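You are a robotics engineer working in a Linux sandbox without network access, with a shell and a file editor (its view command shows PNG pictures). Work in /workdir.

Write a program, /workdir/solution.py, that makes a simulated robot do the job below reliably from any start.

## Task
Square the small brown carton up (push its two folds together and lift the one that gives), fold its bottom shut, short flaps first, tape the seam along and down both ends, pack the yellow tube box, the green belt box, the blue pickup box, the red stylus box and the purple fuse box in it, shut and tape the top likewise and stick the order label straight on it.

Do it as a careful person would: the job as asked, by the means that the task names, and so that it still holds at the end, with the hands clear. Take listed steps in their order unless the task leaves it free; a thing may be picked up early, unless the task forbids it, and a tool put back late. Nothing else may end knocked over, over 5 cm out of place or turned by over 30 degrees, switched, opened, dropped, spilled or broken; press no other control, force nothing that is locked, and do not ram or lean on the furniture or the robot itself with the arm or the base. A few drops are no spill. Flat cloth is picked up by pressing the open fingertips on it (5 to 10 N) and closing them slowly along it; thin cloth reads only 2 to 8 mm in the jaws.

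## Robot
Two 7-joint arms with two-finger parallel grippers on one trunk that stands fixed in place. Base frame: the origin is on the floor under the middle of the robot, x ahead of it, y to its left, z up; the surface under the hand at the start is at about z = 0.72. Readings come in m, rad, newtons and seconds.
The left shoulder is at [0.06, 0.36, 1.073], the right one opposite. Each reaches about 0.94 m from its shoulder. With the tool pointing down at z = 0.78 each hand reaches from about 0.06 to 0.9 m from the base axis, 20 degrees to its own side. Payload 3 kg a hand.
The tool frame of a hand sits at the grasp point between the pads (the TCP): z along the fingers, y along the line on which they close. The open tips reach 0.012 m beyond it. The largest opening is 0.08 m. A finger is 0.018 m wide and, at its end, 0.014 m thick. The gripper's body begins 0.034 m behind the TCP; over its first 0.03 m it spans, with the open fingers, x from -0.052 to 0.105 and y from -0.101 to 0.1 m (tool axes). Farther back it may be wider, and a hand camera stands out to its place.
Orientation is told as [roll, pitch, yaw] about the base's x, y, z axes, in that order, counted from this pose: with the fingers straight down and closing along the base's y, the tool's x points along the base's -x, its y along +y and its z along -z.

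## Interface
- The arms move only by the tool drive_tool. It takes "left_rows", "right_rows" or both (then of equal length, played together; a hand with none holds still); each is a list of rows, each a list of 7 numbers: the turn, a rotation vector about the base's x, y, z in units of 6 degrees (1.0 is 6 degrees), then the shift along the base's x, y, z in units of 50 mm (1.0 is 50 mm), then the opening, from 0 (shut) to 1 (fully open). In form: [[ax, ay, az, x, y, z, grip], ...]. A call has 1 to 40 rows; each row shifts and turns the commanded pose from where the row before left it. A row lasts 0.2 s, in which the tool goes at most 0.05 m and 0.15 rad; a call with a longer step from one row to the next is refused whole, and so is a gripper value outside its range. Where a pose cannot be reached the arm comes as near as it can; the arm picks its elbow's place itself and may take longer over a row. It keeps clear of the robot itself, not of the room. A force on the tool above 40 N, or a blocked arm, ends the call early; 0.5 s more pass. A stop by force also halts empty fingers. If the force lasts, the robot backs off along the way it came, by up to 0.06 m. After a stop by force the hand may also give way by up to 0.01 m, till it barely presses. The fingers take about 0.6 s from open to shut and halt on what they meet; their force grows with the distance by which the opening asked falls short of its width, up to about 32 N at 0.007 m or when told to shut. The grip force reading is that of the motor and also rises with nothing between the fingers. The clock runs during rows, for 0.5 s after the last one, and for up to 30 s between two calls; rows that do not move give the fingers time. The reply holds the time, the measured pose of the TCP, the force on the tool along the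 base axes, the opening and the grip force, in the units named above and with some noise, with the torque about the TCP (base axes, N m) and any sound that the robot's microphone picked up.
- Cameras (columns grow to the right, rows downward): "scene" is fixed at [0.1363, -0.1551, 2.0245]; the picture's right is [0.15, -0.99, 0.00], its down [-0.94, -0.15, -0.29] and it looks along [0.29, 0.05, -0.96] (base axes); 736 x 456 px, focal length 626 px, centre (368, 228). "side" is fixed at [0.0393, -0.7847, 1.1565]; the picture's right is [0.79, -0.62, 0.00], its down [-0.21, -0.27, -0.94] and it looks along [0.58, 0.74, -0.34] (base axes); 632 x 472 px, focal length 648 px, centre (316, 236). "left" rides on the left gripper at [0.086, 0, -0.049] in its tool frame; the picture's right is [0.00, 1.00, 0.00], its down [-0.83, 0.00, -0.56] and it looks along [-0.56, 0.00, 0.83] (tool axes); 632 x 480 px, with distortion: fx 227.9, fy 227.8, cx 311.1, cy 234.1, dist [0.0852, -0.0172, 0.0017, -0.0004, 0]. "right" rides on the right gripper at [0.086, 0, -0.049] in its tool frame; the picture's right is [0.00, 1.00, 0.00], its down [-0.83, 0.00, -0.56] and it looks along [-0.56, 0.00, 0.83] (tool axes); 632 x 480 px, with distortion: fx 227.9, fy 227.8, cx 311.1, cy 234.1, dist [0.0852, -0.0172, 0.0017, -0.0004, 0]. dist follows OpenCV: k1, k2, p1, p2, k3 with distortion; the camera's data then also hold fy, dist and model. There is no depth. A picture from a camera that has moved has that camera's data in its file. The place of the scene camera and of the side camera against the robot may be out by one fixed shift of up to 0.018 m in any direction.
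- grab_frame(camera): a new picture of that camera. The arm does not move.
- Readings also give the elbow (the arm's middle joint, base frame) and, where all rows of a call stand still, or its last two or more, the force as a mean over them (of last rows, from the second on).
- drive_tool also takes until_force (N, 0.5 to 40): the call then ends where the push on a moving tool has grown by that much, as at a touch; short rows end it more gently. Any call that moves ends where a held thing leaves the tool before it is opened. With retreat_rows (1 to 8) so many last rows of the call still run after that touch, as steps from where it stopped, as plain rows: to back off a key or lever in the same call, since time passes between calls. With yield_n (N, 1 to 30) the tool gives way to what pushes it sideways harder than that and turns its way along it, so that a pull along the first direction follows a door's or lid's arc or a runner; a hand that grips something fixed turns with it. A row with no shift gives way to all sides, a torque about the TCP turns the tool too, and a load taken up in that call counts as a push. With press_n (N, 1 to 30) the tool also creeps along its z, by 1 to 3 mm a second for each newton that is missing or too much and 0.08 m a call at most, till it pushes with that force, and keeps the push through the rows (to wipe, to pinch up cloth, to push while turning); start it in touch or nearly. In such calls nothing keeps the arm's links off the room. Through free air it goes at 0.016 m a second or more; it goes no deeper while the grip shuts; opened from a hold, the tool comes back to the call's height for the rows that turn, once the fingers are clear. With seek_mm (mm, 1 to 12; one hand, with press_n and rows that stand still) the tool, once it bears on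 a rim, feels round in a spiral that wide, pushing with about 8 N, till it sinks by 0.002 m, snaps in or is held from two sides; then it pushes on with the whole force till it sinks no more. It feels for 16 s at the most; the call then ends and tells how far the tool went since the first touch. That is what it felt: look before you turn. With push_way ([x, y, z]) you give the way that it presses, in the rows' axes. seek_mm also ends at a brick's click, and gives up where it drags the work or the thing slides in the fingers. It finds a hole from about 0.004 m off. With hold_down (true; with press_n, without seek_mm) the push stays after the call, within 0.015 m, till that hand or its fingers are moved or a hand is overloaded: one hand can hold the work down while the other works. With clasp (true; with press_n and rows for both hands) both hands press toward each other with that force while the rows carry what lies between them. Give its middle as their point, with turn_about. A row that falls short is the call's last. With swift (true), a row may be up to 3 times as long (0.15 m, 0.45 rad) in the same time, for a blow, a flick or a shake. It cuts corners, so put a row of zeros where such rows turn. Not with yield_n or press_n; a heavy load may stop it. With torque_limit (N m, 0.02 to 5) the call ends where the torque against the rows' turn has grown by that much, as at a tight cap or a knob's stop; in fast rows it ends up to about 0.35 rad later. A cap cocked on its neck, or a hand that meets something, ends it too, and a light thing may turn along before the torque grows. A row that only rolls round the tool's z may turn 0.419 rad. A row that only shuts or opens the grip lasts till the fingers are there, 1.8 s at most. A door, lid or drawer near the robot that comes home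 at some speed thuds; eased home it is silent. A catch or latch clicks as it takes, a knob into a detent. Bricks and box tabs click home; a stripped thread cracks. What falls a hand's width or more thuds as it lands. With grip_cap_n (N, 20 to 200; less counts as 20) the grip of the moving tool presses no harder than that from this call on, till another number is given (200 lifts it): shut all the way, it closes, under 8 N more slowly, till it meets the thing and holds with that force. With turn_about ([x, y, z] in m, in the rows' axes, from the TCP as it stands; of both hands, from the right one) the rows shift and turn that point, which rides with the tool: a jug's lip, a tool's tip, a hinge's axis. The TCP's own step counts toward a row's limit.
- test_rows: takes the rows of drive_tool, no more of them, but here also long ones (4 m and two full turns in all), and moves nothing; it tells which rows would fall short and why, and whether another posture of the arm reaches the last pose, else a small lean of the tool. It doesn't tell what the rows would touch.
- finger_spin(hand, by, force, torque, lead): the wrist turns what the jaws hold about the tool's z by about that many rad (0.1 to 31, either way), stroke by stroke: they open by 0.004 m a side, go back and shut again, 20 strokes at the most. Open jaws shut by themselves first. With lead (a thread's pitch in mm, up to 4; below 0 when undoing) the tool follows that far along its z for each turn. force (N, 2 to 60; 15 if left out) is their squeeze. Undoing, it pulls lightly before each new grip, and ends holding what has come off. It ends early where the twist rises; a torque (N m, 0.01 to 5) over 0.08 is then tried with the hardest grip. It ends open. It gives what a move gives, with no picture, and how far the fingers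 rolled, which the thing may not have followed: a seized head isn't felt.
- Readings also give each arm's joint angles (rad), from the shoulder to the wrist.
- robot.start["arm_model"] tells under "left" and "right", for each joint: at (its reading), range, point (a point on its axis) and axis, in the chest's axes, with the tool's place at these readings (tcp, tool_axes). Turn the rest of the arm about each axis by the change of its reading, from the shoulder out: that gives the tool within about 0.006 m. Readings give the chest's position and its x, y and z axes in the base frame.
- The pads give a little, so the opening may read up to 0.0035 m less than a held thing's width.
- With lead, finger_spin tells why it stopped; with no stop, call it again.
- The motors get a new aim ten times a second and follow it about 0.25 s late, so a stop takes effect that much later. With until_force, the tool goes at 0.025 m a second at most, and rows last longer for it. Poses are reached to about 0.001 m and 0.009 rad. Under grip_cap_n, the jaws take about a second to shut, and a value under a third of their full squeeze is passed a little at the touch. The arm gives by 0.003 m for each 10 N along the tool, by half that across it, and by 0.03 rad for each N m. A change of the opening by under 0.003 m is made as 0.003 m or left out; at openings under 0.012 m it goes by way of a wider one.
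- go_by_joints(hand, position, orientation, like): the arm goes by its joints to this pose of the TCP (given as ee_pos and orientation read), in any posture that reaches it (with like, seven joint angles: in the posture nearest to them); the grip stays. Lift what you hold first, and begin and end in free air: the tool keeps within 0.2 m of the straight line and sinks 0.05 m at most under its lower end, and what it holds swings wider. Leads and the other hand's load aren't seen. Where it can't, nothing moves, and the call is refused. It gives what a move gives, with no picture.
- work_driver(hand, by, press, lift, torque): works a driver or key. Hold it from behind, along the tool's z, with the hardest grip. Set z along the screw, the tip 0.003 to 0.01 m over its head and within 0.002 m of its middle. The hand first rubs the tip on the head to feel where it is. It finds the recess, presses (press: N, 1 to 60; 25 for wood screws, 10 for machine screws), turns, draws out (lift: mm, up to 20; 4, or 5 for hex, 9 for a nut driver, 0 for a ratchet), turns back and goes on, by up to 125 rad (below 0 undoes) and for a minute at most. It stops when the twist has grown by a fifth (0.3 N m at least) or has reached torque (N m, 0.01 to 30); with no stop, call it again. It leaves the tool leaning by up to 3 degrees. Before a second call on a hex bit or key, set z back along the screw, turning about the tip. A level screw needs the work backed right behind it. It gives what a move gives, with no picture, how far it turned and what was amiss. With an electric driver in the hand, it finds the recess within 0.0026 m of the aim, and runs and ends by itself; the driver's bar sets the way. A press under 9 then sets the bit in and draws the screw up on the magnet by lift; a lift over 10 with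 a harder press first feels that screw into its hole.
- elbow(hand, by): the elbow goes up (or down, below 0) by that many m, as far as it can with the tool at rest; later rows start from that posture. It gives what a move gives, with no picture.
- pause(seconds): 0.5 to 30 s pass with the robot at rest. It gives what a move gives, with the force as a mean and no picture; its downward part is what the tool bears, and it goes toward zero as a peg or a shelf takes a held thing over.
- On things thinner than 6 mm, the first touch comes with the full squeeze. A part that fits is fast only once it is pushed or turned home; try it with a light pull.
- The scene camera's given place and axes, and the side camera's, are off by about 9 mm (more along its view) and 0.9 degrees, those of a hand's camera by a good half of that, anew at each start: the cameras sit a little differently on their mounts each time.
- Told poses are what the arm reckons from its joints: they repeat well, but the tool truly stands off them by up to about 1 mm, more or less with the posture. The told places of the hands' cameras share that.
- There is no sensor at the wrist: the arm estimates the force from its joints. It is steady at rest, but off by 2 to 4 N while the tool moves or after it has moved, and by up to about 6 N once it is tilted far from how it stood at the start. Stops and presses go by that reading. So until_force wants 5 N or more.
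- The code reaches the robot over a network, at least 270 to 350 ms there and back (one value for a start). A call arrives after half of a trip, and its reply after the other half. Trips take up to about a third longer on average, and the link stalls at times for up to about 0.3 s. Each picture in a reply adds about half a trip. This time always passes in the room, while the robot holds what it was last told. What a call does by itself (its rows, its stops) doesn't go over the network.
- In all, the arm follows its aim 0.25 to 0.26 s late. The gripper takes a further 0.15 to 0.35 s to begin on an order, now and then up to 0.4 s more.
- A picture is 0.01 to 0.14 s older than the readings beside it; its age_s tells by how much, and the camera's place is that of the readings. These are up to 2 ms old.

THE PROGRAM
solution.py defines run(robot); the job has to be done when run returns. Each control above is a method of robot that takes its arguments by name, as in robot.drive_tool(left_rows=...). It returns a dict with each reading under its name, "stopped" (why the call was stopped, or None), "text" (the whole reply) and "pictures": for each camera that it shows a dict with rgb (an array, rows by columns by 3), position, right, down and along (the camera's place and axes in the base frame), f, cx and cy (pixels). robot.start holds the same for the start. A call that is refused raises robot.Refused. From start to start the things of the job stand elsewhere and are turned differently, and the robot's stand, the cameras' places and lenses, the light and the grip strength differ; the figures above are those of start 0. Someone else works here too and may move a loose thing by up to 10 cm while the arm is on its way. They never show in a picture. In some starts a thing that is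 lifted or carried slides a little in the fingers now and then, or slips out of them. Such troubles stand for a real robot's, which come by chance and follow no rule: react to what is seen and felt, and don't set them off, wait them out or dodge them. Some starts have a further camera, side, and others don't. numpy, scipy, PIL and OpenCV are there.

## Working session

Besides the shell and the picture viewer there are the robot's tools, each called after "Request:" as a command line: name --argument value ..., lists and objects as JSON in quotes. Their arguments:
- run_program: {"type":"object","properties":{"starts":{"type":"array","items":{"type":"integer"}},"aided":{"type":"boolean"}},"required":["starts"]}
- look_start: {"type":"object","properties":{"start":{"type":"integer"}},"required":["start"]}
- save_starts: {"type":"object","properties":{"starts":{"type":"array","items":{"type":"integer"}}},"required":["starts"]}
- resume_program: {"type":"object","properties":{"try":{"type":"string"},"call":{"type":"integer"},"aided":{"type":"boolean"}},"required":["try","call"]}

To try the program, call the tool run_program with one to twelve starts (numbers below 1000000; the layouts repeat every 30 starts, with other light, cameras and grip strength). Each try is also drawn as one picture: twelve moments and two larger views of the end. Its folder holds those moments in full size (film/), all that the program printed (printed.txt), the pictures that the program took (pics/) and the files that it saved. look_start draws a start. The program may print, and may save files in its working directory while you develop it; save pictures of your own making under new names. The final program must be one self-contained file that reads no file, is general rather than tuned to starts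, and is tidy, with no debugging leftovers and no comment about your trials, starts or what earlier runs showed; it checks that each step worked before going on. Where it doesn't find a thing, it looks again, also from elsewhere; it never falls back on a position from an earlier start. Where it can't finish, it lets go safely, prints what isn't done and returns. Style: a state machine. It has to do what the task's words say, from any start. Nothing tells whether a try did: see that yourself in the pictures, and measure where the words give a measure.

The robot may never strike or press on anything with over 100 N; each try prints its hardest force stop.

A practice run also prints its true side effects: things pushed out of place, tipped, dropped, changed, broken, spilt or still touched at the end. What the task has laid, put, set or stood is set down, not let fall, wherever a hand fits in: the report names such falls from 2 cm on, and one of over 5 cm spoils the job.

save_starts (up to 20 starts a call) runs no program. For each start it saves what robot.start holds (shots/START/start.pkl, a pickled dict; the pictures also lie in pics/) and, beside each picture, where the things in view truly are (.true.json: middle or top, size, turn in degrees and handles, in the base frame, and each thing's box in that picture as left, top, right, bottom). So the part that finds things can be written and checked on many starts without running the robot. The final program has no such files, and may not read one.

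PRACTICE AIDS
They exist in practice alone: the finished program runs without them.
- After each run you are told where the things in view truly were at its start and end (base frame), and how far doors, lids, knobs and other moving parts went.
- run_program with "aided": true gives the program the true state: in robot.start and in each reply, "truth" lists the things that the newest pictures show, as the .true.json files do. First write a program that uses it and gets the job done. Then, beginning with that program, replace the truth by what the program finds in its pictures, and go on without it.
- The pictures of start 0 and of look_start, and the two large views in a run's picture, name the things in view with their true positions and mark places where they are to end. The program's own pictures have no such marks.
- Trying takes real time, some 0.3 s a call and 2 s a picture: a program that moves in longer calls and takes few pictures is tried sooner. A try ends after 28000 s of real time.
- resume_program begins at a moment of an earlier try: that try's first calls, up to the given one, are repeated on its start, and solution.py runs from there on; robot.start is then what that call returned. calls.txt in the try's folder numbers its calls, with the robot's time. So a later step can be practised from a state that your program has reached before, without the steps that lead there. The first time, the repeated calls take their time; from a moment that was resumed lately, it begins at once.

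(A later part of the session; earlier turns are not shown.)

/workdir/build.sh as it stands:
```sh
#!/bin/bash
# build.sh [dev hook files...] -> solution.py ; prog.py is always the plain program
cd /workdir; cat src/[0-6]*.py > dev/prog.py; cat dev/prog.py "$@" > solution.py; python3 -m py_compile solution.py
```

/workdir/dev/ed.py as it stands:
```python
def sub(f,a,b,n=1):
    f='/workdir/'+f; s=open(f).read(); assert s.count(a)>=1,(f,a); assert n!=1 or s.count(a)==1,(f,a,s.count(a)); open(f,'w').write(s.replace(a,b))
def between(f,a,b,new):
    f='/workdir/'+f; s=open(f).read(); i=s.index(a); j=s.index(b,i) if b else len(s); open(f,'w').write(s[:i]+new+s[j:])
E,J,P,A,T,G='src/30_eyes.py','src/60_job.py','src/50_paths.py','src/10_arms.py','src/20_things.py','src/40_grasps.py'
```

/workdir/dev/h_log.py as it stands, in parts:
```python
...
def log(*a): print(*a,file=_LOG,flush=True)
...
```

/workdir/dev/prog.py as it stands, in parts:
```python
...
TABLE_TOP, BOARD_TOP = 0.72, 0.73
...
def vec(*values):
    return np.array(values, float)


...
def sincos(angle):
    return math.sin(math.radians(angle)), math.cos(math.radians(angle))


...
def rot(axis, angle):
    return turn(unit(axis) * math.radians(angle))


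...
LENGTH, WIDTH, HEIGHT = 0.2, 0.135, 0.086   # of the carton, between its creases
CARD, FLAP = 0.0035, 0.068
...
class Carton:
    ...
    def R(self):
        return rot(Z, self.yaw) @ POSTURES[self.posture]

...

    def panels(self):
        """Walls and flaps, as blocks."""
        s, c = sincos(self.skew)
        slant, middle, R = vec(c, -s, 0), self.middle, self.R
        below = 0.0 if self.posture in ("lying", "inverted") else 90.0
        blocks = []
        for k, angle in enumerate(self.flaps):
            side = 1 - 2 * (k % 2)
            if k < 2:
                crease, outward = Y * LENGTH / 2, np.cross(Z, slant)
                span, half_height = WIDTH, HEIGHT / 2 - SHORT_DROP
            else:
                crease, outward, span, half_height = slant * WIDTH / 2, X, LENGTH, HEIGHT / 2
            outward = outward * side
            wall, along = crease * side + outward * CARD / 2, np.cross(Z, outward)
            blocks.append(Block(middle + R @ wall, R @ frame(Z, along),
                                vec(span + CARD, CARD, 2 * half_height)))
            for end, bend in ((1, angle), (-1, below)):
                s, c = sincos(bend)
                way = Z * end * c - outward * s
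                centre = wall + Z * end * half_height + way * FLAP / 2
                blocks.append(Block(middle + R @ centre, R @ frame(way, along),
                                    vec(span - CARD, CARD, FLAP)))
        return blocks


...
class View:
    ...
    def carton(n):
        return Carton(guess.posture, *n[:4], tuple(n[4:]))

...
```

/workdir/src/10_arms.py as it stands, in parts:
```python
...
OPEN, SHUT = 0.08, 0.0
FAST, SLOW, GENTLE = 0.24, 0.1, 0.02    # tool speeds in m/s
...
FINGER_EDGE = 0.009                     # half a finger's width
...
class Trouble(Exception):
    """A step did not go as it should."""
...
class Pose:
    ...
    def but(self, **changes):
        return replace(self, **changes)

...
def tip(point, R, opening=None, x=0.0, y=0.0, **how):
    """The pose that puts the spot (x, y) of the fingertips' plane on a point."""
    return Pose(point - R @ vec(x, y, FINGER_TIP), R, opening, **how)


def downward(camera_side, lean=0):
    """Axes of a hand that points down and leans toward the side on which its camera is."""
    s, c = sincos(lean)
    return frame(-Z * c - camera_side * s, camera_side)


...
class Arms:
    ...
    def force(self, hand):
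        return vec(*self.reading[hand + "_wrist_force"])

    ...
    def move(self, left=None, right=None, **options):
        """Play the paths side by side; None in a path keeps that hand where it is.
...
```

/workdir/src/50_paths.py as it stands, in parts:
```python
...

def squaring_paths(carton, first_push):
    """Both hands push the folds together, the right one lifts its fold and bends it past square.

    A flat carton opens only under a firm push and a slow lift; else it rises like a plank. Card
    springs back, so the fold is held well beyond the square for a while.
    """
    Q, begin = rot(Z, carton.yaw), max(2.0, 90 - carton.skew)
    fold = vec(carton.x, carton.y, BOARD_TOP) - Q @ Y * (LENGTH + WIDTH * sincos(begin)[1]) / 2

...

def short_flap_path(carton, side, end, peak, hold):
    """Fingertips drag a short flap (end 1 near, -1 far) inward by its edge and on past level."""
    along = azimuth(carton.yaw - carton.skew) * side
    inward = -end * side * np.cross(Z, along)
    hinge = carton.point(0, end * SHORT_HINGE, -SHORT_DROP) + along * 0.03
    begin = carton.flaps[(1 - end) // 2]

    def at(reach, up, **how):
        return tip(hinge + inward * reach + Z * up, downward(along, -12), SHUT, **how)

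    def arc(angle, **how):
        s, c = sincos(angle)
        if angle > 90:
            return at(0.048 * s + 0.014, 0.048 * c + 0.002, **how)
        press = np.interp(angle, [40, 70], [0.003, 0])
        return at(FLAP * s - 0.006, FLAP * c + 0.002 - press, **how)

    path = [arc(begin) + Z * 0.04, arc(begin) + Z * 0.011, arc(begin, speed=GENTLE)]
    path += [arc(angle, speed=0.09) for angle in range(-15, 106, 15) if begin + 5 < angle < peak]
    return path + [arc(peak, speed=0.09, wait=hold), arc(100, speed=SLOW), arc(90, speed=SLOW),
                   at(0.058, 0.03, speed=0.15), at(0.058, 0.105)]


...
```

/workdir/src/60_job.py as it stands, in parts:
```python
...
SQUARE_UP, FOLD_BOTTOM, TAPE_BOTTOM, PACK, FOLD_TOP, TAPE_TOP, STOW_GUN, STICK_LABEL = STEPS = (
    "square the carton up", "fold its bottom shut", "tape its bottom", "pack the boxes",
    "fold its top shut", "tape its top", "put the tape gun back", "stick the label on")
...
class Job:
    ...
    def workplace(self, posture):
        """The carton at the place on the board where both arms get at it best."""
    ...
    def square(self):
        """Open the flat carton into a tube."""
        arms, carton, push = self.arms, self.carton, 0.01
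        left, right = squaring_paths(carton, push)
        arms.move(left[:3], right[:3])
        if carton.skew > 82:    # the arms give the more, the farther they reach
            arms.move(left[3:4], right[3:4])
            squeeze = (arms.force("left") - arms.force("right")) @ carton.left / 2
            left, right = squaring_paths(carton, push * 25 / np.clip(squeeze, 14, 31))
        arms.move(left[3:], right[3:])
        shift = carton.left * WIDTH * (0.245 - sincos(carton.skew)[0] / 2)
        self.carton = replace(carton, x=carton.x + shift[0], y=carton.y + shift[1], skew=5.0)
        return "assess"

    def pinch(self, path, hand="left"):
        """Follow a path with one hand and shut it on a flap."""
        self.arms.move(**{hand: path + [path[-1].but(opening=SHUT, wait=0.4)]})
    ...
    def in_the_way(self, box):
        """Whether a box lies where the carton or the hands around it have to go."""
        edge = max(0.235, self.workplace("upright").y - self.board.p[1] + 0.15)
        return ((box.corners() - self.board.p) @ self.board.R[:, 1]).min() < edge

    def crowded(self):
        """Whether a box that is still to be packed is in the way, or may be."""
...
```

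```bash
cd /workdir; for s in 3006 1025; do echo == $s; grep -A12 '\] square' runs/099_start$s/log.txt | cut -c1-260 | grep -v '^--' | tail -14; done; for s in 3028 2011 1022; do echo == $s; grep -A6 '\] square' runs/099_start$s/log.txt | cut -c1-200; done
```

```text
== 3006
[1] square t=11 lying 0.634 -0.150 y-0.3 s88 [0 0 0 0]
  #10 t40 drive l[0.6351,0.0313,0.7435]F[0,0,2]w0.0 r[0.6183,-0.2862,0.756]F[-1,0,0]w0.08  C[0.635,-0.082,0.732]y-90t0 bbf0 bw178 lbf0 lw2 rbf-0 rtf-0 rw2
  #10 ~ le[0.0,-0.3,-1.0][-0.1,0.0,0.0] re[-0.0,-0.6,-0.6][0.2,-0.0,0.5] G0
  #11 t43 drive l[0.6371,0.0255,0.7433]F[0,16,4]w0.0 r[0.6188,-0.2801,0.7557]F[-1,-18,0]w0.0802  C[0.637,-0.084,0.732]y-90t0 bbf0 bw178 lbf0 lw2 rbf-0 rtf-0 rw2
  #11 ~ le[2.1,8.9,-1.2][0.6,0.1,0.3] re[0.4,-9.5,-0.9][-0.6,0.0,0.0] G1
  #12 t49 drive l[0.6359,-0.0147,0.745]F[-2,3,5]w0.0 r[0.6191,-0.2854,0.8505]F[0,-2,2]w0.08 stopped in row 29 (left hand): the force on the tool passed its limit at 40 N (the readings are from after the stop); the commanded pose is now the measured one C[0.639
  TROUBLE stopped in row 29 (left hand): the force on the tool passed its limit at 40 N (the readings are from after the stop); the commanded pose is now the measured one
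END t=49 grip 0.7
== 1025
  #28 t72 drive l[0.6364,0.125,0.7456]F[-1,18,2]w0.0 r[0.6219,-0.1804,0.7588]F[-1,-19,1]w0.0802  C[0.636,0.017,0.732]y-90t0 bbf0 bw178 ltf0 lw2 rbf-0 rtf-0 rw2
  #28 ~ le[1.6,8.8,1.1][0.3,-0.1,0.4] re[1.4,-9.3,0.6][-1.0,0.0,-0.4] G0
  #29 t81 drive l[0.6358,0.0479,0.75]F[2,0,0]w0.0 r[0.6219,-0.1716,0.8747]F[0,-2,1]w0.0799  C[0.636,-0.066,0.732]y-90t0 bbf0 btf0 bw110 lbf0 ltf0 lw70 rbf0 rw70
  #30 t90 drive l[0.6349,0.1161,0.9094]F[-1,-2,0]w0.0 r[0.6212,-0.0578,0.8615]F[1,0,-1]w0.0799  C[0.637,0.03,0.732]y-91t0 bbf0 btf0 bw153 lw27 rbf-0 rtf-0 rw27
  #31 t93 drive l[0.6349,0.1162,0.9094]F[0,-1,-1]w0.0 r[0.6211,-0.1473,0.9334]F[0,0,-1]w0.0799  C[0.637,0.03,0.732]y-91t0 bbf0 btf0 bw153 lbf0 ltf0 lw27 rbf-0 rw27
  #31 ~ le[0.1,-0.3,1.0][-0.2,-0.3,0.2] re[0.7,0.0,1.3][0.1,-0.1,0.0] G0
[4] assess t=93 lying 0.635 -0.085 y0.1 s5 [0 0 0 0]
  #32 t98 drive l[0.6358,0.0656,1.0734]F[1,1,-2]w0.0799 r[0.6374,-0.2338,1.0739]F[0,2,0]w0.0799  C[0.637,0.03,0.732]y-91t0 bbf0 btf0 bw153 lbf0 ltf0 lw27 rtf-0 rw27
  #32 ~ le[0.9,0.2,1.9][0.0,0.0,0.0] re[1.7,0.8,2.4][-0.1,-0.2,0.2] G0
  #33 t99 go_by l[0.6346,0.0655,1.0714]F[1,-1,-1]w0.0799  C[0.637,0.03,0.732]y-91t0 bbf0 btf0 bw153 lbf0 ltf0 lw27 rtf-0 rw27
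[5] square t=99 lying 0.636 -0.030 y-0.9 s63 [0 0 0 0]
  #36 t110 drive l[0.6395,0.1468,0.7693]F[1,0,1]w0.0076 r[0.6203,-0.159,0.8328]F[2,1,-1]w0.0799 stopped in row 26 (left hand): the force on the tool passed its limit at 40 N (the readings are from after the stop); the commanded pose is now the measured one C[0
  TROUBLE stopped in row 26 (left hand): the force on the tool passed its limit at 40 N (the readings are from after the stop); the commanded pose is now the measured one
END t=110 grip 0.2
== 3028
[3] square t=57 lying 0.635 -0.101 y-0.2 s88 [0 0 0 0]
  #26 t64 drive l[0.6365,0.0802,0.7432]F[-1,-4,0]w0.0 r[0.619,-0.2373,0.757]F[1,0,2]w0.08  C[0.635,-0.032,0.732]y-90t0 bbf0 bw178 ltf0 lw2 rbf-0 rtf-0 rw2
  #26 ~ le[0.6,-0.4,-1.3][0.2,-0.2,-0.1] re[-0.6,-0.7,-0.2][0.1,-0.1,0.1] G0
  #27 t66 drive l[0.638,0.0742,0.743]F[-1,16,3]w0.0 r[0.6191,-0.2323,0.7565]F[0,-16,2]w0.08  C[0.636,-0.034,0.732]y-90t0 bbf0 bw178 ltf0 lw2 rbf-0 rtf-0 rw2
  #27 ~ le[2.1,8.6,-1.5][0.8,-0.1,0.4] re[-0.6,-10.7,-0.7][-0.7,-0.1,-0.3] G0
  #28 t75 drive l[0.6366,-0.006,0.7477]F[0,-3,0]w0.0 r[0.6197,-0.226,0.8755]F[1,-4,7]w0.08  C[0.635,-0.121,0.732]y-90t0 bbf0 btf0 bw109 lbf0 ltf0 lw71 rbf-0 rw71
  #29 t84 drive l[0.6367,0.0659,0.9066]F[0,-4,1]w0.0 r[0.6191,-0.094,0.8443]F[2,-1,2]w0.08  C[0.635,-0.12,0.732]y-90t0 bbf0 btf0 bw46 fbf0 lw134 rbf-0 rtf-0 rw134
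== 2011
[1] square t=12 lying 0.635 0.050 y-0.0 s88 [0 0 0 0]
  #11 t28 drive l[0.6348,0.231,0.7443]F[-1,0,0]w0.0 r[0.6202,-0.0855,0.756]F[0,1,2]w0.08  C[0.635,0.118,0.732]y-90t0 bbf0 bw178 ltf0 lw2 rbf-0 rtf-0 rw2
  #11 ~ le[-0.5,-0.9,-0.2][-0.3,0.1,-0.4] re[-0.0,-0.1,-0.6][0.0,0.2,0.2] G0
  #12 t30 drive l[0.6356,0.2266,0.7446]F[-1,19,1]w0.0 r[0.6218,-0.0806,0.7556]F[1,-19,0]w0.08  C[0.636,0.117,0.732]y-90t0 bbf0 bw178 ltf0 lw2 rbf-0 rtf-0 rw2
  #12 ~ le[0.3,9.7,0.1][0.4,0.2,0.1] re[1.6,-10.2,-1.0][-1.0,0.3,-0.3] G0
  #13 t39 drive l[0.6349,0.1488,0.747]F[-1,2,-7]w0.0 r[0.6221,-0.0713,0.8785]F[-1,-3,11]w0.08  C[0.636,0.034,0.738]y-90t3 bbf0 btf0 bw106 lbf0 ltf0 lw74 rbf-0 rw74
  #14 t48 drive l[0.6347,0.2168,0.9085]F[-1,-2,-2]w0.0 r[0.6204,0.0512,0.8516]F[2,3,-1]w0.08  C[0.637,0.058,0.732]y-89t0 bbf0 btf0 bw145 fbf0 lbf0 ltf0 lw35
--
[3] square t=58 lying 0.639 0.004 y0.7 s54 [0 0 0 0]
  #20 t65 drive l[0.6373,0.1682,0.7489]F[-2,-1,0]w0.0 r[0.6252,-0.1224,0.8293]F[2,3,2]w0.08  C[0.637,0.058,0.732]y-89t0 bbf0 bw145 lbf0 ltf0 lw35 rbf0 rtf0 rw35
  #20 ~ le[0.5,-0.8,1.6][0.0,0.0,0.1] re[-0.3,-1.7,-1.1][0.1,-0.2,-0.0] G0
  #21 t74 drive l[0.6374,0.1819,0.909]F[0,-1,-2]w0.0 r[0.6238,0.0243,0.8451]F[1,4,5]w0.0796  C[0.639,-0.008,0.732]y-89t0 bbf0 btf0 bw45 fbf0 lw135 rbf0 rw135
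  #22 t80 drive l[0.6376,0.1819,0.9088]F[1,-1,-2]w0.0 r[0.6251,-0.0809,0.9311]F[1,0,-1]w0.08  C[0.639,-0.008,0.732]y-90t0 bbf0 btf0 bw92 lbf0 ltf0 lw88 rbf0 rw88
  #22 ~ le[0.9,-1.1,0.4][0.1,0.0,0.1] re[0.1,0.0,-1.0][0.1,0.1,-0.2] G0
[4] assess t=80 lying 0.639 -0.018 y0.7 s5 [0 0 0 0]
== 1022
[3] square t=54 lying 0.635 -0.000 y-0.1 s87 [0 0 0 0]
  #27 t61 drive l[0.6351,0.1807,0.744]F[1,-1,0]w0.0 r[0.6206,-0.1375,0.7567]F[0,0,1]w0.0799  C[0.635,0.068,0.732]y-90t0 bbf0 bw178 ltf0 lw2 rbf-0 rtf-0 rw2
  #27 ~ le[-0.4,-0.7,-0.5][0.0,0.0,0.0] re[0.7,-1.7,-1.1][-0.1,0.2,0.2] G0
  #28 t63 drive l[0.6365,0.1756,0.7434]F[1,16,2]w0.0 r[0.6212,-0.1308,0.7567]F[-1,-17,1]w0.0799  C[0.635,0.066,0.732]y-90t0 bbf0 bw178 ltf0 lw2 rbf-0 rtf-0 rw2
  #28 ~ le[1.1,9.2,-1.1][0.5,0.0,0.3] re[1.3,-10.0,-1.1][-0.9,0.3,-0.3] G0
  #29 t72 drive l[0.6351,0.0977,0.7478]F[0,0,-1]w0.0 r[0.6211,-0.1224,0.875]F[-1,-4,7]w0.0799  C[0.634,-0.018,0.732]y-90t0 bbf0 btf0 bw109 lbf0 ltf0 lw71 rbf-0 rw71
  #30 t80 drive l[0.6348,0.166,0.9073]F[0,0,-2]w0.0 r[0.6206,0.0068,0.8452]F[2,0,3]w0.0799  C[0.635,-0.018,0.732]y-90t0 bbf0 btf0 bw47 fbf0 lw133 rbf-0 rtf-0 rw133
```

View /workdir/runs/099_start3006/film.png

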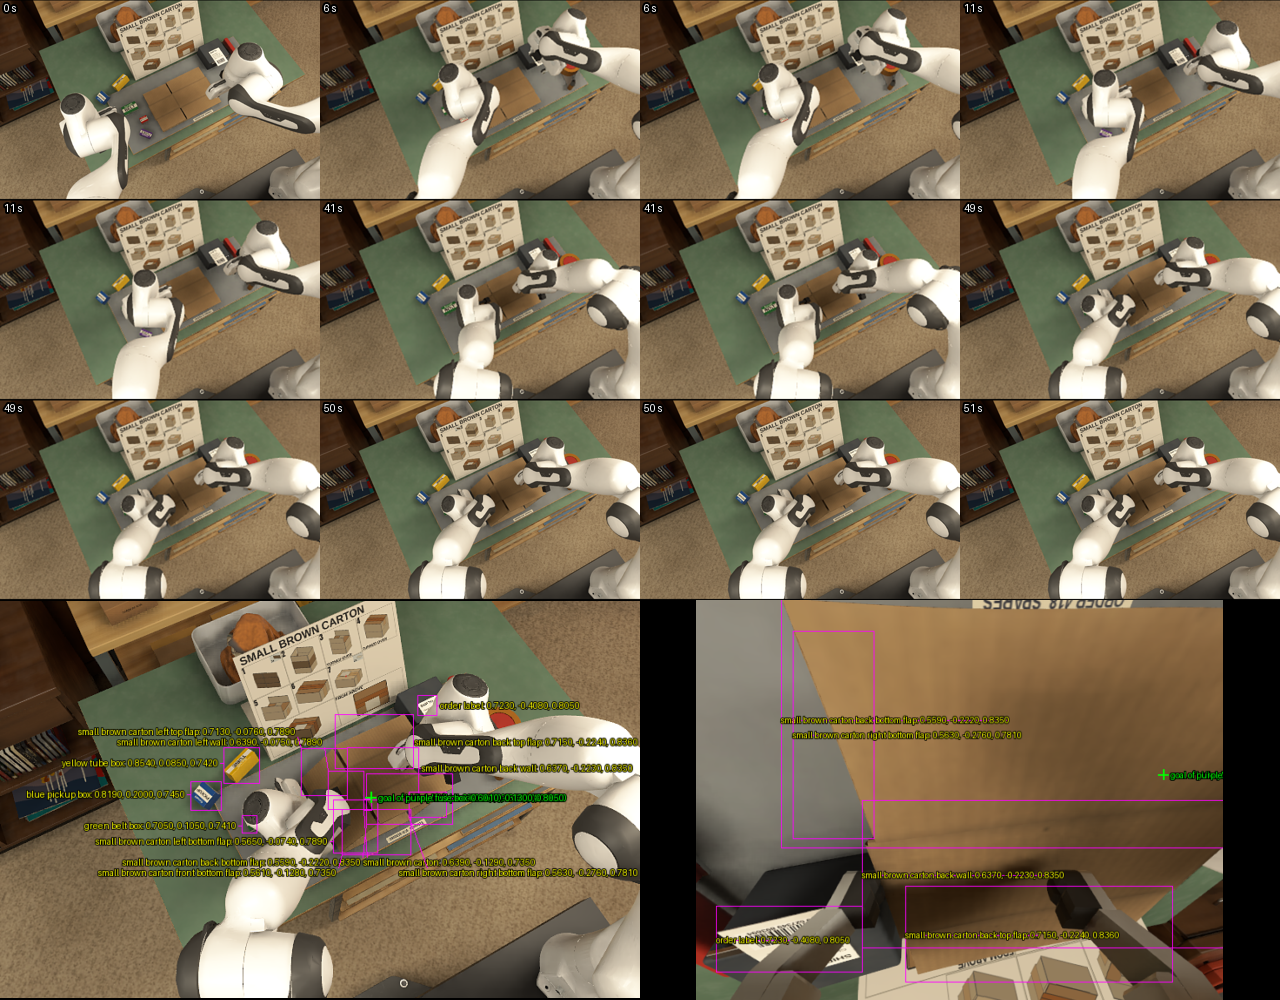

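```bash
cd /workdir; ls -d runs/09[5-7]*; for r in runs/097_*; do echo == $r; python3 - $r <<'EOF'
import re,sys
T=open(sys.argv[1]+'/log.txt').read().split('\n')
on=False
for i,l in enumerate(T):
    if l.startswith('['): on='square' in l; print(l[:80]) if on else None
    elif on and ' drive ' in l:
        m=re.findall(r'([lr])\[([^]]*)\]F(\[[^]]*\])',l); c=re.search(r'C\[([^]]*)\]y(\S+)',l); w=re.search(r' [lr]w(\d+)',l)
        e=re.findall(r'[lr]e\[([^]]*)\]',T[i+1])
        print(' '.join(f"{h} {p.split(',',1)[1]} {F}" for h,p,F in m), c and c[1].split(',',1)[1]+' '+c[2], w and w[1], e)
EOF
done | head -70
```

```text
runs/095_start3000
runs/095_start3001
runs/095_start3003
runs/095_start3006
runs/095_start3009
runs/095_start3013
runs/095_start3017
runs/095_start3020
runs/095_start3025
runs/095_start3028
runs/096_start3006
runs/096_start3028
runs/097_start3006
== runs/097_start3006
```

```bash
cd /workdir; cat > tools/sq.py <<'EOF'
import re,sys
for r in sys.argv[1:]:
    print('==',r)
    T=open('/workdir/runs/'+r+'/log.txt').read().split('\n')
    on=False
    for i,l in enumerate(T):
        if l.startswith('['):
            on='square' in l
            if on: print(l[:80])
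        elif on and ' drive ' in l:
            m=re.findall(r'([lr])\[([^]]*)\]F(\[[^]]*\])',l); c=re.search(r'C\[([^]]*)\]y(\S+)',l); w=re.search(r' [lr]w(\d+)',l)
            e=re.findall(r'[lr]e\[([^]]*)\]',T[i+1])
            print(' '.join(f"{h} {p.split(',',1)[1]} {F}" for h,p,F in m), c and c[1].split(',',1)[1]+' '+c[2], w and w[1], e, 'STOP' if 'stopped' in l else '')
EOF
python3 tools/sq.py 096_start3006 096_start3028; head -c 1500 runs/097_start3006/log.txt; cat runs/097_start3006/printed.txt | head -20
```

```text
== 096_start3006
[1] square t=10 lying 0.634 -0.150 y-0.3 s88 [0 0 0 0]
l 0.0315,0.8444 [-1,-1,1] r -0.2848,0.8569 [0,-2,0] -0.082,0.732 -90t0 2 ['0.4,-0.1,-0.1', '0.5,0.8,0.3'] 
l 0.0315,0.7569 [2,-1,0] r -0.2848,0.768 [-1,-2,0] -0.082,0.732 -90t0 2 ['0.2,-0.1,0.4', '1.0,0.8,-0.6'] 
l 0.0311,0.7445 [0,-1,1] r -0.2851,0.7559 [-1,-1,0] -0.082,0.732 -90t0 2 ['-0.0,-0.5,0.0', '0.2,0.5,-0.7'] 
l 0.0262,0.7444 [-1,18,4] r -0.2791,0.7563 [-2,-21,-1] -0.083,0.732 -90t0 2 ['2.6,10.1,-0.1', '0.9,-9.0,-0.3'] 
l 0.0264,0.7443 [0,18,4] r -0.2789,0.7632 [-1,-18,0] -0.083,0.732 -90t0 5 ['3.0,10.7,-0.2', '2.0,-8.7,-0.4'] 
l 0.0258,0.7443 [2,15,3] r -0.2789,0.7707 [-1,-15,0] -0.083,0.732 -90t0 8 ['3.0,8.8,-0.2', '0.8,-6.5,0.1'] 
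l 0.024,0.7443 [2,11,3] r -0.2793,0.7798 [-1,-12,1] -0.085,0.732 -90t0 12 ['2.0,6.6,-0.2', '0.9,-4.8,-0.1'] 
l 0.0221,0.7444 [1,10,2] r -0.2796,0.7888 [-1,-9,1] -0.087,0.732 -90t0 15 ['2.3,5.8,-0.1', '0.5,-3.8,-0.3'] 
l 0.02,0.7442 [0,7,0] r -0.2806,0.7982 [-1,-8,0] -0.09,0.734 -90t1 17 ['0.9,4.6,-0.9', '1.2,-3.5,0.2'] 
l 0.0157,0.7451 [0,5,-1] r -0.2804,0.8088 [-1,-8,1] -0.096,0.733 -90t1 25 ['0.9,3.4,-0.8', '1.3,-2.6,-0.1'] 
l 0.0099,0.7458 [0,8,0] r -0.2816,0.8195 [-1,-9,1] -0.102,0.734 -90t1 31 ['0.9,4.4,-0.9', '1.2,-3.2,0.1'] 
l -0.0059,0.7469 [1,10,0] r -0.2831,0.8407 [-2,-9,5] -0.119,0.735 -90t2 43 ['2.0,5.8,-0.9', '1.9,-3.4,2.1'] 
l -0.0225,0.7475 [1,10,1] r -0.2828,0.858 [-2,-7,6] -0.137,0.737 -90t3 54 ['2.2,6.0,-1.0', '2.0,-2.5,2.7'] 
l -0.0412,0.7484 [-1,8,1] r -0.2829,0.8708 [-2,-7,6] -0.156,0.738 -90t4 65 ['2.6,5.2,-0.0', '1.5,-1.9,2.0'] 
l -0.059,0.7471 [-1,8,2] r -0.2823,0.8793 [-2,-5,6] -0.174,0.738 -90t3 73 ['1.8,4.1,-1.3', '1.9,-0.8,2.3'] 
l -0.0521,0.7485 [-1,-1,2] r -0.2701,0.8754 [-1,-5,7] -0.168,0.732 -90t0 72 ['0.6,0.0,0.1', '1.0,-0.1,2.4'] 
l -0.0432,0.7586 [-1,-2,1] r -0.2617,0.8778 [-2,-6,8] -0.168,0.732 -90t0 76 ['0.6,-0.1,0.2', '0.8,-0.9,3.2'] 
l -0.0275,0.7887 [0,-2,1] r -0.2299,0.8822 [-3,-2,13] -0.168,0.732 -90t0 89 ['0.3,0.6,0.3', '1.1,0.5,5.7'] 
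l -0.0031,0.8381 [0,-2,3] r -0.205,0.8804 [-4,-1,13] -0.168,0.732 -90t0 100 ['0.0,0.0,-0.3', '1.1,2.0,5.8'] 
l 0.0166,0.9081 [0,-1,0] r -0.1816,0.8745 [-4,1,12] -0.168,0.732 -90t0 110 ['0.0,-0.3,-0.3', '1.1,2.9,5.8'] 
r -0.1555,0.862 [-2,4,12] -0.168,0.732 -90t0 123 ['1.0,4.1,5.5'] 
r -0.1413,0.8446 [-2,0,2] -0.169,0.732 -90t0 134 ['1.0,1.7,0.3'] 
r -0.1563,0.8597 [0,-2,0] -0.168,0.732 -90t0 124 ['0.9,1.3,-0.5'] 
r -0.1875,0.878 [-1,-1,0] -0.168,0.732 -90t0 108 ['0.5,1.4,-0.4'] 
r -0.2095,0.888 [-1,-1,1] -0.168,0.732 -90t0 88 ['1.1,2.1,-0.5'] 
r -0.2327,0.9018 [-1,-1,0] -0.168,0.732 -90t0 87 ['0.9,2.4,-0.8'] 
r -0.2448,0.9317 [-1,-1,0] -0.168,0.732 -90t0 87 ['0.6,2.0,-0.4'] 
== 096_start3028
[3] square t=58 lying 0.635 -0.101 y-0.3 s88 [0 0 0 0]
l 0.0798,0.8456 [2,-3,-2] r -0.2361,0.8569 [3,-2,0] -0.032,0.732 -90t0 2 ['0.7,-1.0,1.1', '-1.5,0.3,-0.8'] 
l 0.0813,0.7573 [2,-2,-1] r -0.2357,0.7691 [1,-1,1] -0.032,0.732 -90t0 2 ['1.1,0.5,0.8', '-1.2,0.7,-0.6'] 
l 0.0806,0.7458 [3,-1,0] r -0.2359,0.7568 [1,-2,2] -0.032,0.732 -90t0 2 ['0.8,-0.2,1.3', '-0.6,0.5,-0.9'] 
l 0.075,0.7455 [2,20,4] r -0.2308,0.757 [-1,-21,0] -0.033,0.732 -91t0 2 ['2.5,9.7,1.0', '-0.6,-9.9,-0.7'] 
l 0.0749,0.7455 [2,20,3] r -0.2308,0.7633 [1,-20,-2] -0.034,0.732 -91t0 5 ['2.5,10.0,1.0', '-0.5,-9.9,-0.3'] 
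l 0.0748,0.7454 [2,19,4] r -0.2304,0.77 [1,-17,0] -0.034,0.732 -91t0 8 ['2.6,8.6,0.9', '-0.2,-7.3,-0.6'] 
l 0.0729,0.7452 [2,14,3] r -0.2308,0.7796 [0,-13,1] -0.036,0.732 -91t0 12 ['2.8,6.3,0.7', '-0.6,-5.6,-0.3'] 
l 0.0715,0.7453 [3,12,1] r -0.2309,0.7882 [1,-10,0] -0.038,0.732 -91t0 15 ['2.6,6.0,0.8', '-0.8,-4.3,-0.9'] 
l 0.0681,0.7448 [2,7,-1] r -0.2322,0.7976 [1,-8,2] -0.042,0.732 -90t0 20 ['1.2,3.5,-0.3', '-0.4,-4.3,-0.4'] 
l 0.0648,0.7459 [1,6,0] r -0.2322,0.8084 [2,-8,1] -0.046,0.733 -91t1 25 ['1.6,3.2,-0.0', '-0.9,-3.7,-0.5'] 
l 0.0588,0.7476 [1,7,0] r -0.2331,0.8196 [2,-10,0] -0.053,0.734 -91t1 31 ['2.2,4.1,0.9', '-0.6,-3.9,0.2'] 
l 0.0435,0.7488 [1,10,-1] r -0.2347,0.8404 [2,-10,7] -0.07,0.736 -91t2 43 ['2.9,6.0,1.0', '-0.0,-4.2,1.8'] 
l 0.0276,0.7493 [0,9,0] r -0.2341,0.8572 [2,-8,5] -0.087,0.737 -91t3 54 ['3.2,6.8,0.8', '0.5,-3.0,1.9'] 
l 0.0081,0.7485 [0,9,0] r -0.2339,0.8706 [1,-6,8] -0.106,0.738 -91t4 65 ['2.8,5.3,0.1', '-0.2,-2.2,1.8'] 
l -0.0096,0.7488 [0,7,0] r -0.2332,0.8792 [0,-4,6] -0.124,0.738 -91t4 74 ['2.5,4.3,0.4', '0.3,-1.0,2.2'] 
l -0.0034,0.7498 [0,-2,1] r -0.2219,0.8749 [3,-4,6] -0.119,0.732 -91t0 72 ['1.2,-0.5,1.4', '-0.8,-1.1,1.9'] 
l 0.0057,0.7595 [1,-1,1] r -0.2131,0.8776 [2,-3,9] -0.119,0.732 -91t0 76 ['1.4,-0.4,1.1', '-0.5,-1.5,3.0'] 
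l 0.0206,0.7894 [0,-4,-2] r -0.1804,0.8819 [1,-3,14] -0.119,0.732 -91t0 90 ['0.5,-0.5,1.0', '-0.2,0.7,5.4'] 
l 0.0462,0.8389 [-1,-5,0] r -0.1567,0.8802 [2,-1,10] -0.119,0.732 -91t0 100 ['0.9,0.1,0.5', '0.0,1.1,5.6'] 
l 0.0656,0.9096 [-1,-3,-1] r -0.1325,0.8741 [5,2,12] -0.119,0.732 -91t0 110 ['0.9,-0.5,1.2', '0.1,2.8,5.4'] 
r -0.1064,0.8613 [2,3,11] -0.119,0.732 -91t0 123 ['0.1,3.9,4.8'] 
r -0.0927,0.8441 [1,0,2] -0.12,0.732 -91t0 134 ['-1.1,1.1,-0.2'] 
r -0.1072,0.8593 [1,0,-1] -0.119,0.732 -91t0 125 ['-1.2,1.2,-0.9'] 
r -0.1382,0.8779 [1,-1,-1] -0.119,0.732 -91t0 108 ['-1.0,1.5,-0.5'] 
r -0.1609,0.8879 [2,-1,-2] -0.119,0.732 -91t0 89 ['-1.5,1.5,-0.6'] 
r -0.1842,0.9011 [2,0,-2] -0.119,0.732 -91t0 87 ['-1.9,1.6,-1.5'] 
r -0.197,0.9309 [3,-2,0] -0.119,0.732 -91t0 87 ['-1.8,0.6,-1.2'] 
  #1 t42 drive l[0.6393,0.0042,0.7448]F[1,26,-3]w0.0 r[0.6209,-0.2942,0.8399]F[-2,-28,7]w0.0802  C[0.638,-0.106,0.761]y-91t14 bbf0 btf0 bw178 fbf0 ftf0 lbf0 ltf0 lw2
  #4 t44 drive l[0.6358,-0.0167,0.7478]F[0,8,0]w0.0 r[0.6199,-0.2851,0.8503]F[-1,-8,3]w0.08  C[0.636,-0.131,0.736]y-90t2 bbf-0 btf-0 bw131 fbf0 ftf0 lbf-0 ltf-0 lw49
  #7 t47 drive l[0.6378,-0.028,0.7482]F[0,12,1]w0.0 r[0.6203,-0.2846,0.861]F[-1,-8,7]w0.08  C[0.638,-0.143,0.737]y-91t3 bbf-0 btf0 bw123 fbf0 lbf-0 ltf-0 lw57 rbf-0
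  #10 t49 drive l[0.6374,-0.0409,0.7483]F[1,10,1]w0.0 r[0.62,-0.2838,0.8702]F[-3,-7,8]w0.08  C[0.637,-0.156,0.738]y-91t4 bbf-0 btf0 bw116 lbf-0 ltf-0 lw64 rbf-0 rtf-0
  #13 t52 drive l[0.637,-0.0572,0.7484]F[1,6,1]w0.0 r[0.62,-0.2812,0.8779]F[0,-5,6]w0.08  C[0.637,-0.172,0.738]y-91t4 bbf-0 btf0 bw107 lbf-0 ltf-0 lw73 rbf-0 rw73
  #16 t54 drive l[0.6349,-0.0565,0.7481]F[0,-1,0]w0.0 r[0.6205,-0.2769,0.8772]F[0,-5,8]w0.08  C[0.636,-0.172,0.738]y-90t4 bbf-0 btf0 bw106 lbf-0 ltf-0 lw74 rbf-0 rw74
24 42.3 [0.6393, 0.0042, 0.7448] [0.8, 25.6, -2.7] [0.6209, -0.2942, 0.8399] [-1.5, -28.0, 6.6] [-0.78, 0.3, -0.04] 0.0802 C[0.638,-0.106,0.761]y-91t14 bbf0 btf0 bw178 fbf0 ftf0 lbf0  None [] [0.239, 0.421, -0.141, 2.164, 0.447, 0.581, -0.248]
26 44.5 [0.6358, -0.0167, 0.7478] [0.4, 7.5, 0.3] [0.6199, -0.2851, 0.8503] [-0.7, -7.9, 3.0] [-0.23, 0.04, -0.05] 0.08 C[0.636,-0.131,0.736]y-90t2 bbf-0 btf-0 bw131 fbf0 ftf0 lbf- None [] [0.251, 0.398, -0.141, 2.166, 0.431, 0.6, -0.23]
28 46.8 [0.6378, -0.028, 0.7482] [0.1, 12.1, 0.7] [0.6203, -0.2846, 0.861] [-1.0, -7.8, 7.3] [-0.46, 0.37, -0.05] 0.08 C[0.638,-0.143,0.737]y-91t3 bbf-0 btf0 bw123 fbf0 lbf-0 ltf- None [] [0.248, 0.375, -0.141, 2.166, 0.431, 0.621, -0.229]
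30 48.9 [0.6374, -0.0409, 0.7483] [0.6, 9.6, 1.1] [0.62, -0.2838, 0.8702] [-2.8, -7.4, 8.0] [-0.39, 0.19, -0.04] 0.08 C[0.637,-0.156,0.738]y-91t4 bbf-0 btf0 bw116 lbf-0 ltf-0 lw6 None [] [0.25, 0.356, -0.145, 2.168, 0.422, 0.639, -0.22]
34 51.6 [0.637, -0.0572, 0.7484] [1.1, 5.6, 1.2] [0.62, -0.2812, 0.8779] [0.2, -5.4, 5.7] [-0.11, 0.22, 0.07] 0.08 C[0.637,-0.172,0.738]y-91t4 bbf-0 btf0 bw107 lbf-0 ltf-0 lw7 None [] [0.274, 0.34, -0.159, 2.169, 0.372, 0.646, -0.176]
36 53.9 [0.6349, -0.0565, 0.7481] [0.3, -0.7, 0.0] [0.6205, -0.2769, 0.8772] [0.0, -5.2, 8.2] [-0.2, 0.24, 0.04] 0.08 C[0.636,-0.172,0.738]y-90t4 bbf-0 btf0 bw106 lbf-0 ltf-0 lw7 None [] [0.318, 0.346, -0.187, 2.168, 0.297, 0.637, -0.094]
```

```bash
cd /workdir; cat > /tmp/e2.py <<'EOF'
exec(open('dev/ed.py').read())
between(P,'def squaring_paths(','def short_flap_path','''def opening_paths(carton, first_push):
    """Both hands push the folds together while the right one lifts its fold.

    A flat carton opens only under a firm push and a slow lift; else it rises like a plank.
    """
    Q, begin = rot(Z, carton.yaw), max(2.0, 90 - carton.skew)

    def squeeze(angle):
        return np.interp(angle, [8, 16, 25, 40, 70],
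                         [first_push, 0.7 * first_push, 0.005, 0.002, 0.001])

    def pusher(angle, push):
        lean, z = np.clip(angle - 16, 0, 42), np.interp(angle, [20, 50], [0.0025, 0.0035])
        s, c = sincos(lean)
        heel = min(2 * FINGER_EDGE, (0.0065 - z) / max(s, 1e-6)) * c
        y = LENGTH + WIDTH * sincos(angle)[1] + heel - push
        return tip(carton.fold(-1) + Q @ vec(0, y, z), Q @ downward(-Y, -lean), SHUT,
                   x=-FINGER_EDGE)

    def lifter(angle, push):
        y = push - np.interp(angle, [2, 70], [0, 0.002])
        return fold_pad(carton, y, WIDTH * sincos(angle)[0] - 0.0017, 12)

    left, right = ([pose + Z * 0.1, pose + Z * 0.012, pose.but(speed=0.02)]
                   for pose in (pusher(begin, -0.005), lifter(begin, -0.005)))
    for angle in [begin] + [a for a in (5, 8, 12, 16, 20, 25, 30, 40, 50, 60, 68) if a > begin]:
        speed = GENTLE if angle == begin else np.interp(angle, [12, 30], [0.008, 0.03])
        left.append(pusher(angle, squeeze(angle)).but(speed=speed, wait=0.4 * (angle == begin)))
        right.append(lifter(angle, squeeze(angle)).but(speed=speed))
    return left, right


def fold_pad(carton, y, z, roll):
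    """The right hand with its outer finger at the lifted fold and the inner one over the top."""
    Q = rot(Z, carton.yaw)
    return tip(carton.fold(-1) + Q @ vec(-0.015, y, CARD + z), Q @ rot(X, roll) @ downward(-X),
               OPEN, y=-OPEN / 2)


def bending_paths(carton, pusher):
    """The right hand presses the opened carton on the board and bends it on past square.

    The left fingers part as they leave, so that the fold slips off them. Card springs back, so it
    is held well beyond the square for a while.
    """
    first = max(71.5, 93 - carton.skew)

    def bender(angle, up, **how):
        s, c = sincos(angle)
        return fold_pad(carton, WIDTH * (sincos(first)[1] - c), WIDTH * s + up, 3).but(**how)

    left = [None] + [(pusher + carton.left * y + Z * z).but(opening=opening) for y, z, opening in (
        (0.006, 0, 0.02), (0.013, 0, 0.044), (0.022, 0.01, 0.044), (0.035, 0.04, 0.044),
        (0.06, 0.09, 0.044), (0.08, 0.16, 0.044))]
    right = [bender(first + angle, up, speed=0.008)
             for angle, up in ((0, -0.0055), (1.5, -0.006), (3.5, -0.007))]
    right += [bender(first + 7.5, -0.007, speed=GENTLE), bender(92, -0.006, speed=0.06)]
    right += [bender(angle, up, speed=SLOW)
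              for angle, up in ((102, -0.005), (112, -0.004), (124, -0.003))]
    right += [bender(133, -0.002, speed=GENTLE, wait=4.0)]
    right += [bender(angle, up, speed=SLOW) for angle, up in (
        (125, 0.002), (110, 0.004), (100, 0.008), (90, 0.02), (85, 0.05))]
    return left, right


''')
sub(T,'''    def panels(self):''','''    def fold(self, side):
        """The spot on the board under the left (1) or right (-1) fold of the lying carton."""
        span = LENGTH + WIDTH * sincos(min(88.0, self.skew))[0]
        return vec(self.x, self.y, BOARD_TOP) + self.left * side * span / 2

    def panels(self):''')
between(J,'''        arms, carton, push = self.arms, self.carton, 0.01''','''        shift = carton.left * WIDTH''','''        arms, carton, push = self.arms, self.carton, 0.01
        left, right = opening_paths(carton, push)
        arms.move(left[:3], right[:3])
        if carton.skew > 82:    # the arms give the more, the farther they reach
            arms.move(left[3:4], right[3:4])
            squeeze = (arms.force("left") - arms.force("right")) @ carton.left / 2
            left, right = opening_paths(carton, push * 25 / np.clip(squeeze, 14, 31))
        arms.move(left[3:], right[3:])
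        left, right = bending_paths(carton, arms.aim["left"])
        arms.move(left[:5], right[:5])
        if arms.force("right")[2] < 4:
            raise Trouble("the carton has slid away under the hand")
        arms.move(left[5:], right[5:])
''')
sub(J,'''        edge = max(0.235, self.workplace("upright").y - self.board.p[1] + 0.15)
''','''        edge = max(0.235, self.workplace("upright").y - self.board.p[1] + 0.15)
        if SQUARE_UP not in self.done:
            edge = max(edge, (self.carton.fold(1) - self.board.p) @ self.board.R[:, 1] + 0.027)
''')
EOF
python3 /tmp/e2.py; cat > dev/h_o2.py <<'EOF'

STOP_AT=('stand',None); MAX_TROUBLES=2
EOF
./build.sh dev/h_log.py dev/h_o2.py; grep -n "fold(" src/*.py | head
```

```text
src/20_things.py:58:    def fold(self, side):
src/50_paths.py:32:        return tip(carton.fold(-1) + Q @ vec(0, y, z), Q @ downward(-Y, -lean), SHUT,
src/50_paths.py:51:    return tip(carton.fold(-1) + Q @ vec(-0.015, y, CARD + z), Q @ rot(X, roll) @ downward(-X),
src/60_job.py:531:            edge = max(edge, (self.carton.fold(1) - self.board.p) @ self.board.R[:, 1] + 0.027)
```

```bash
cd /workdir; cat > /tmp/e3.py <<'EOF'
exec(open('dev/ed.py').read())
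sub(J,'''        if SQUARE_UP not in self.done:
            edge =''','''        if self.carton.posture == "lying":
            edge =''')
EOF
python3 /tmp/e3.py; ./build.sh dev/h_log.py dev/h_o2.py
```

```text
(no output)
```

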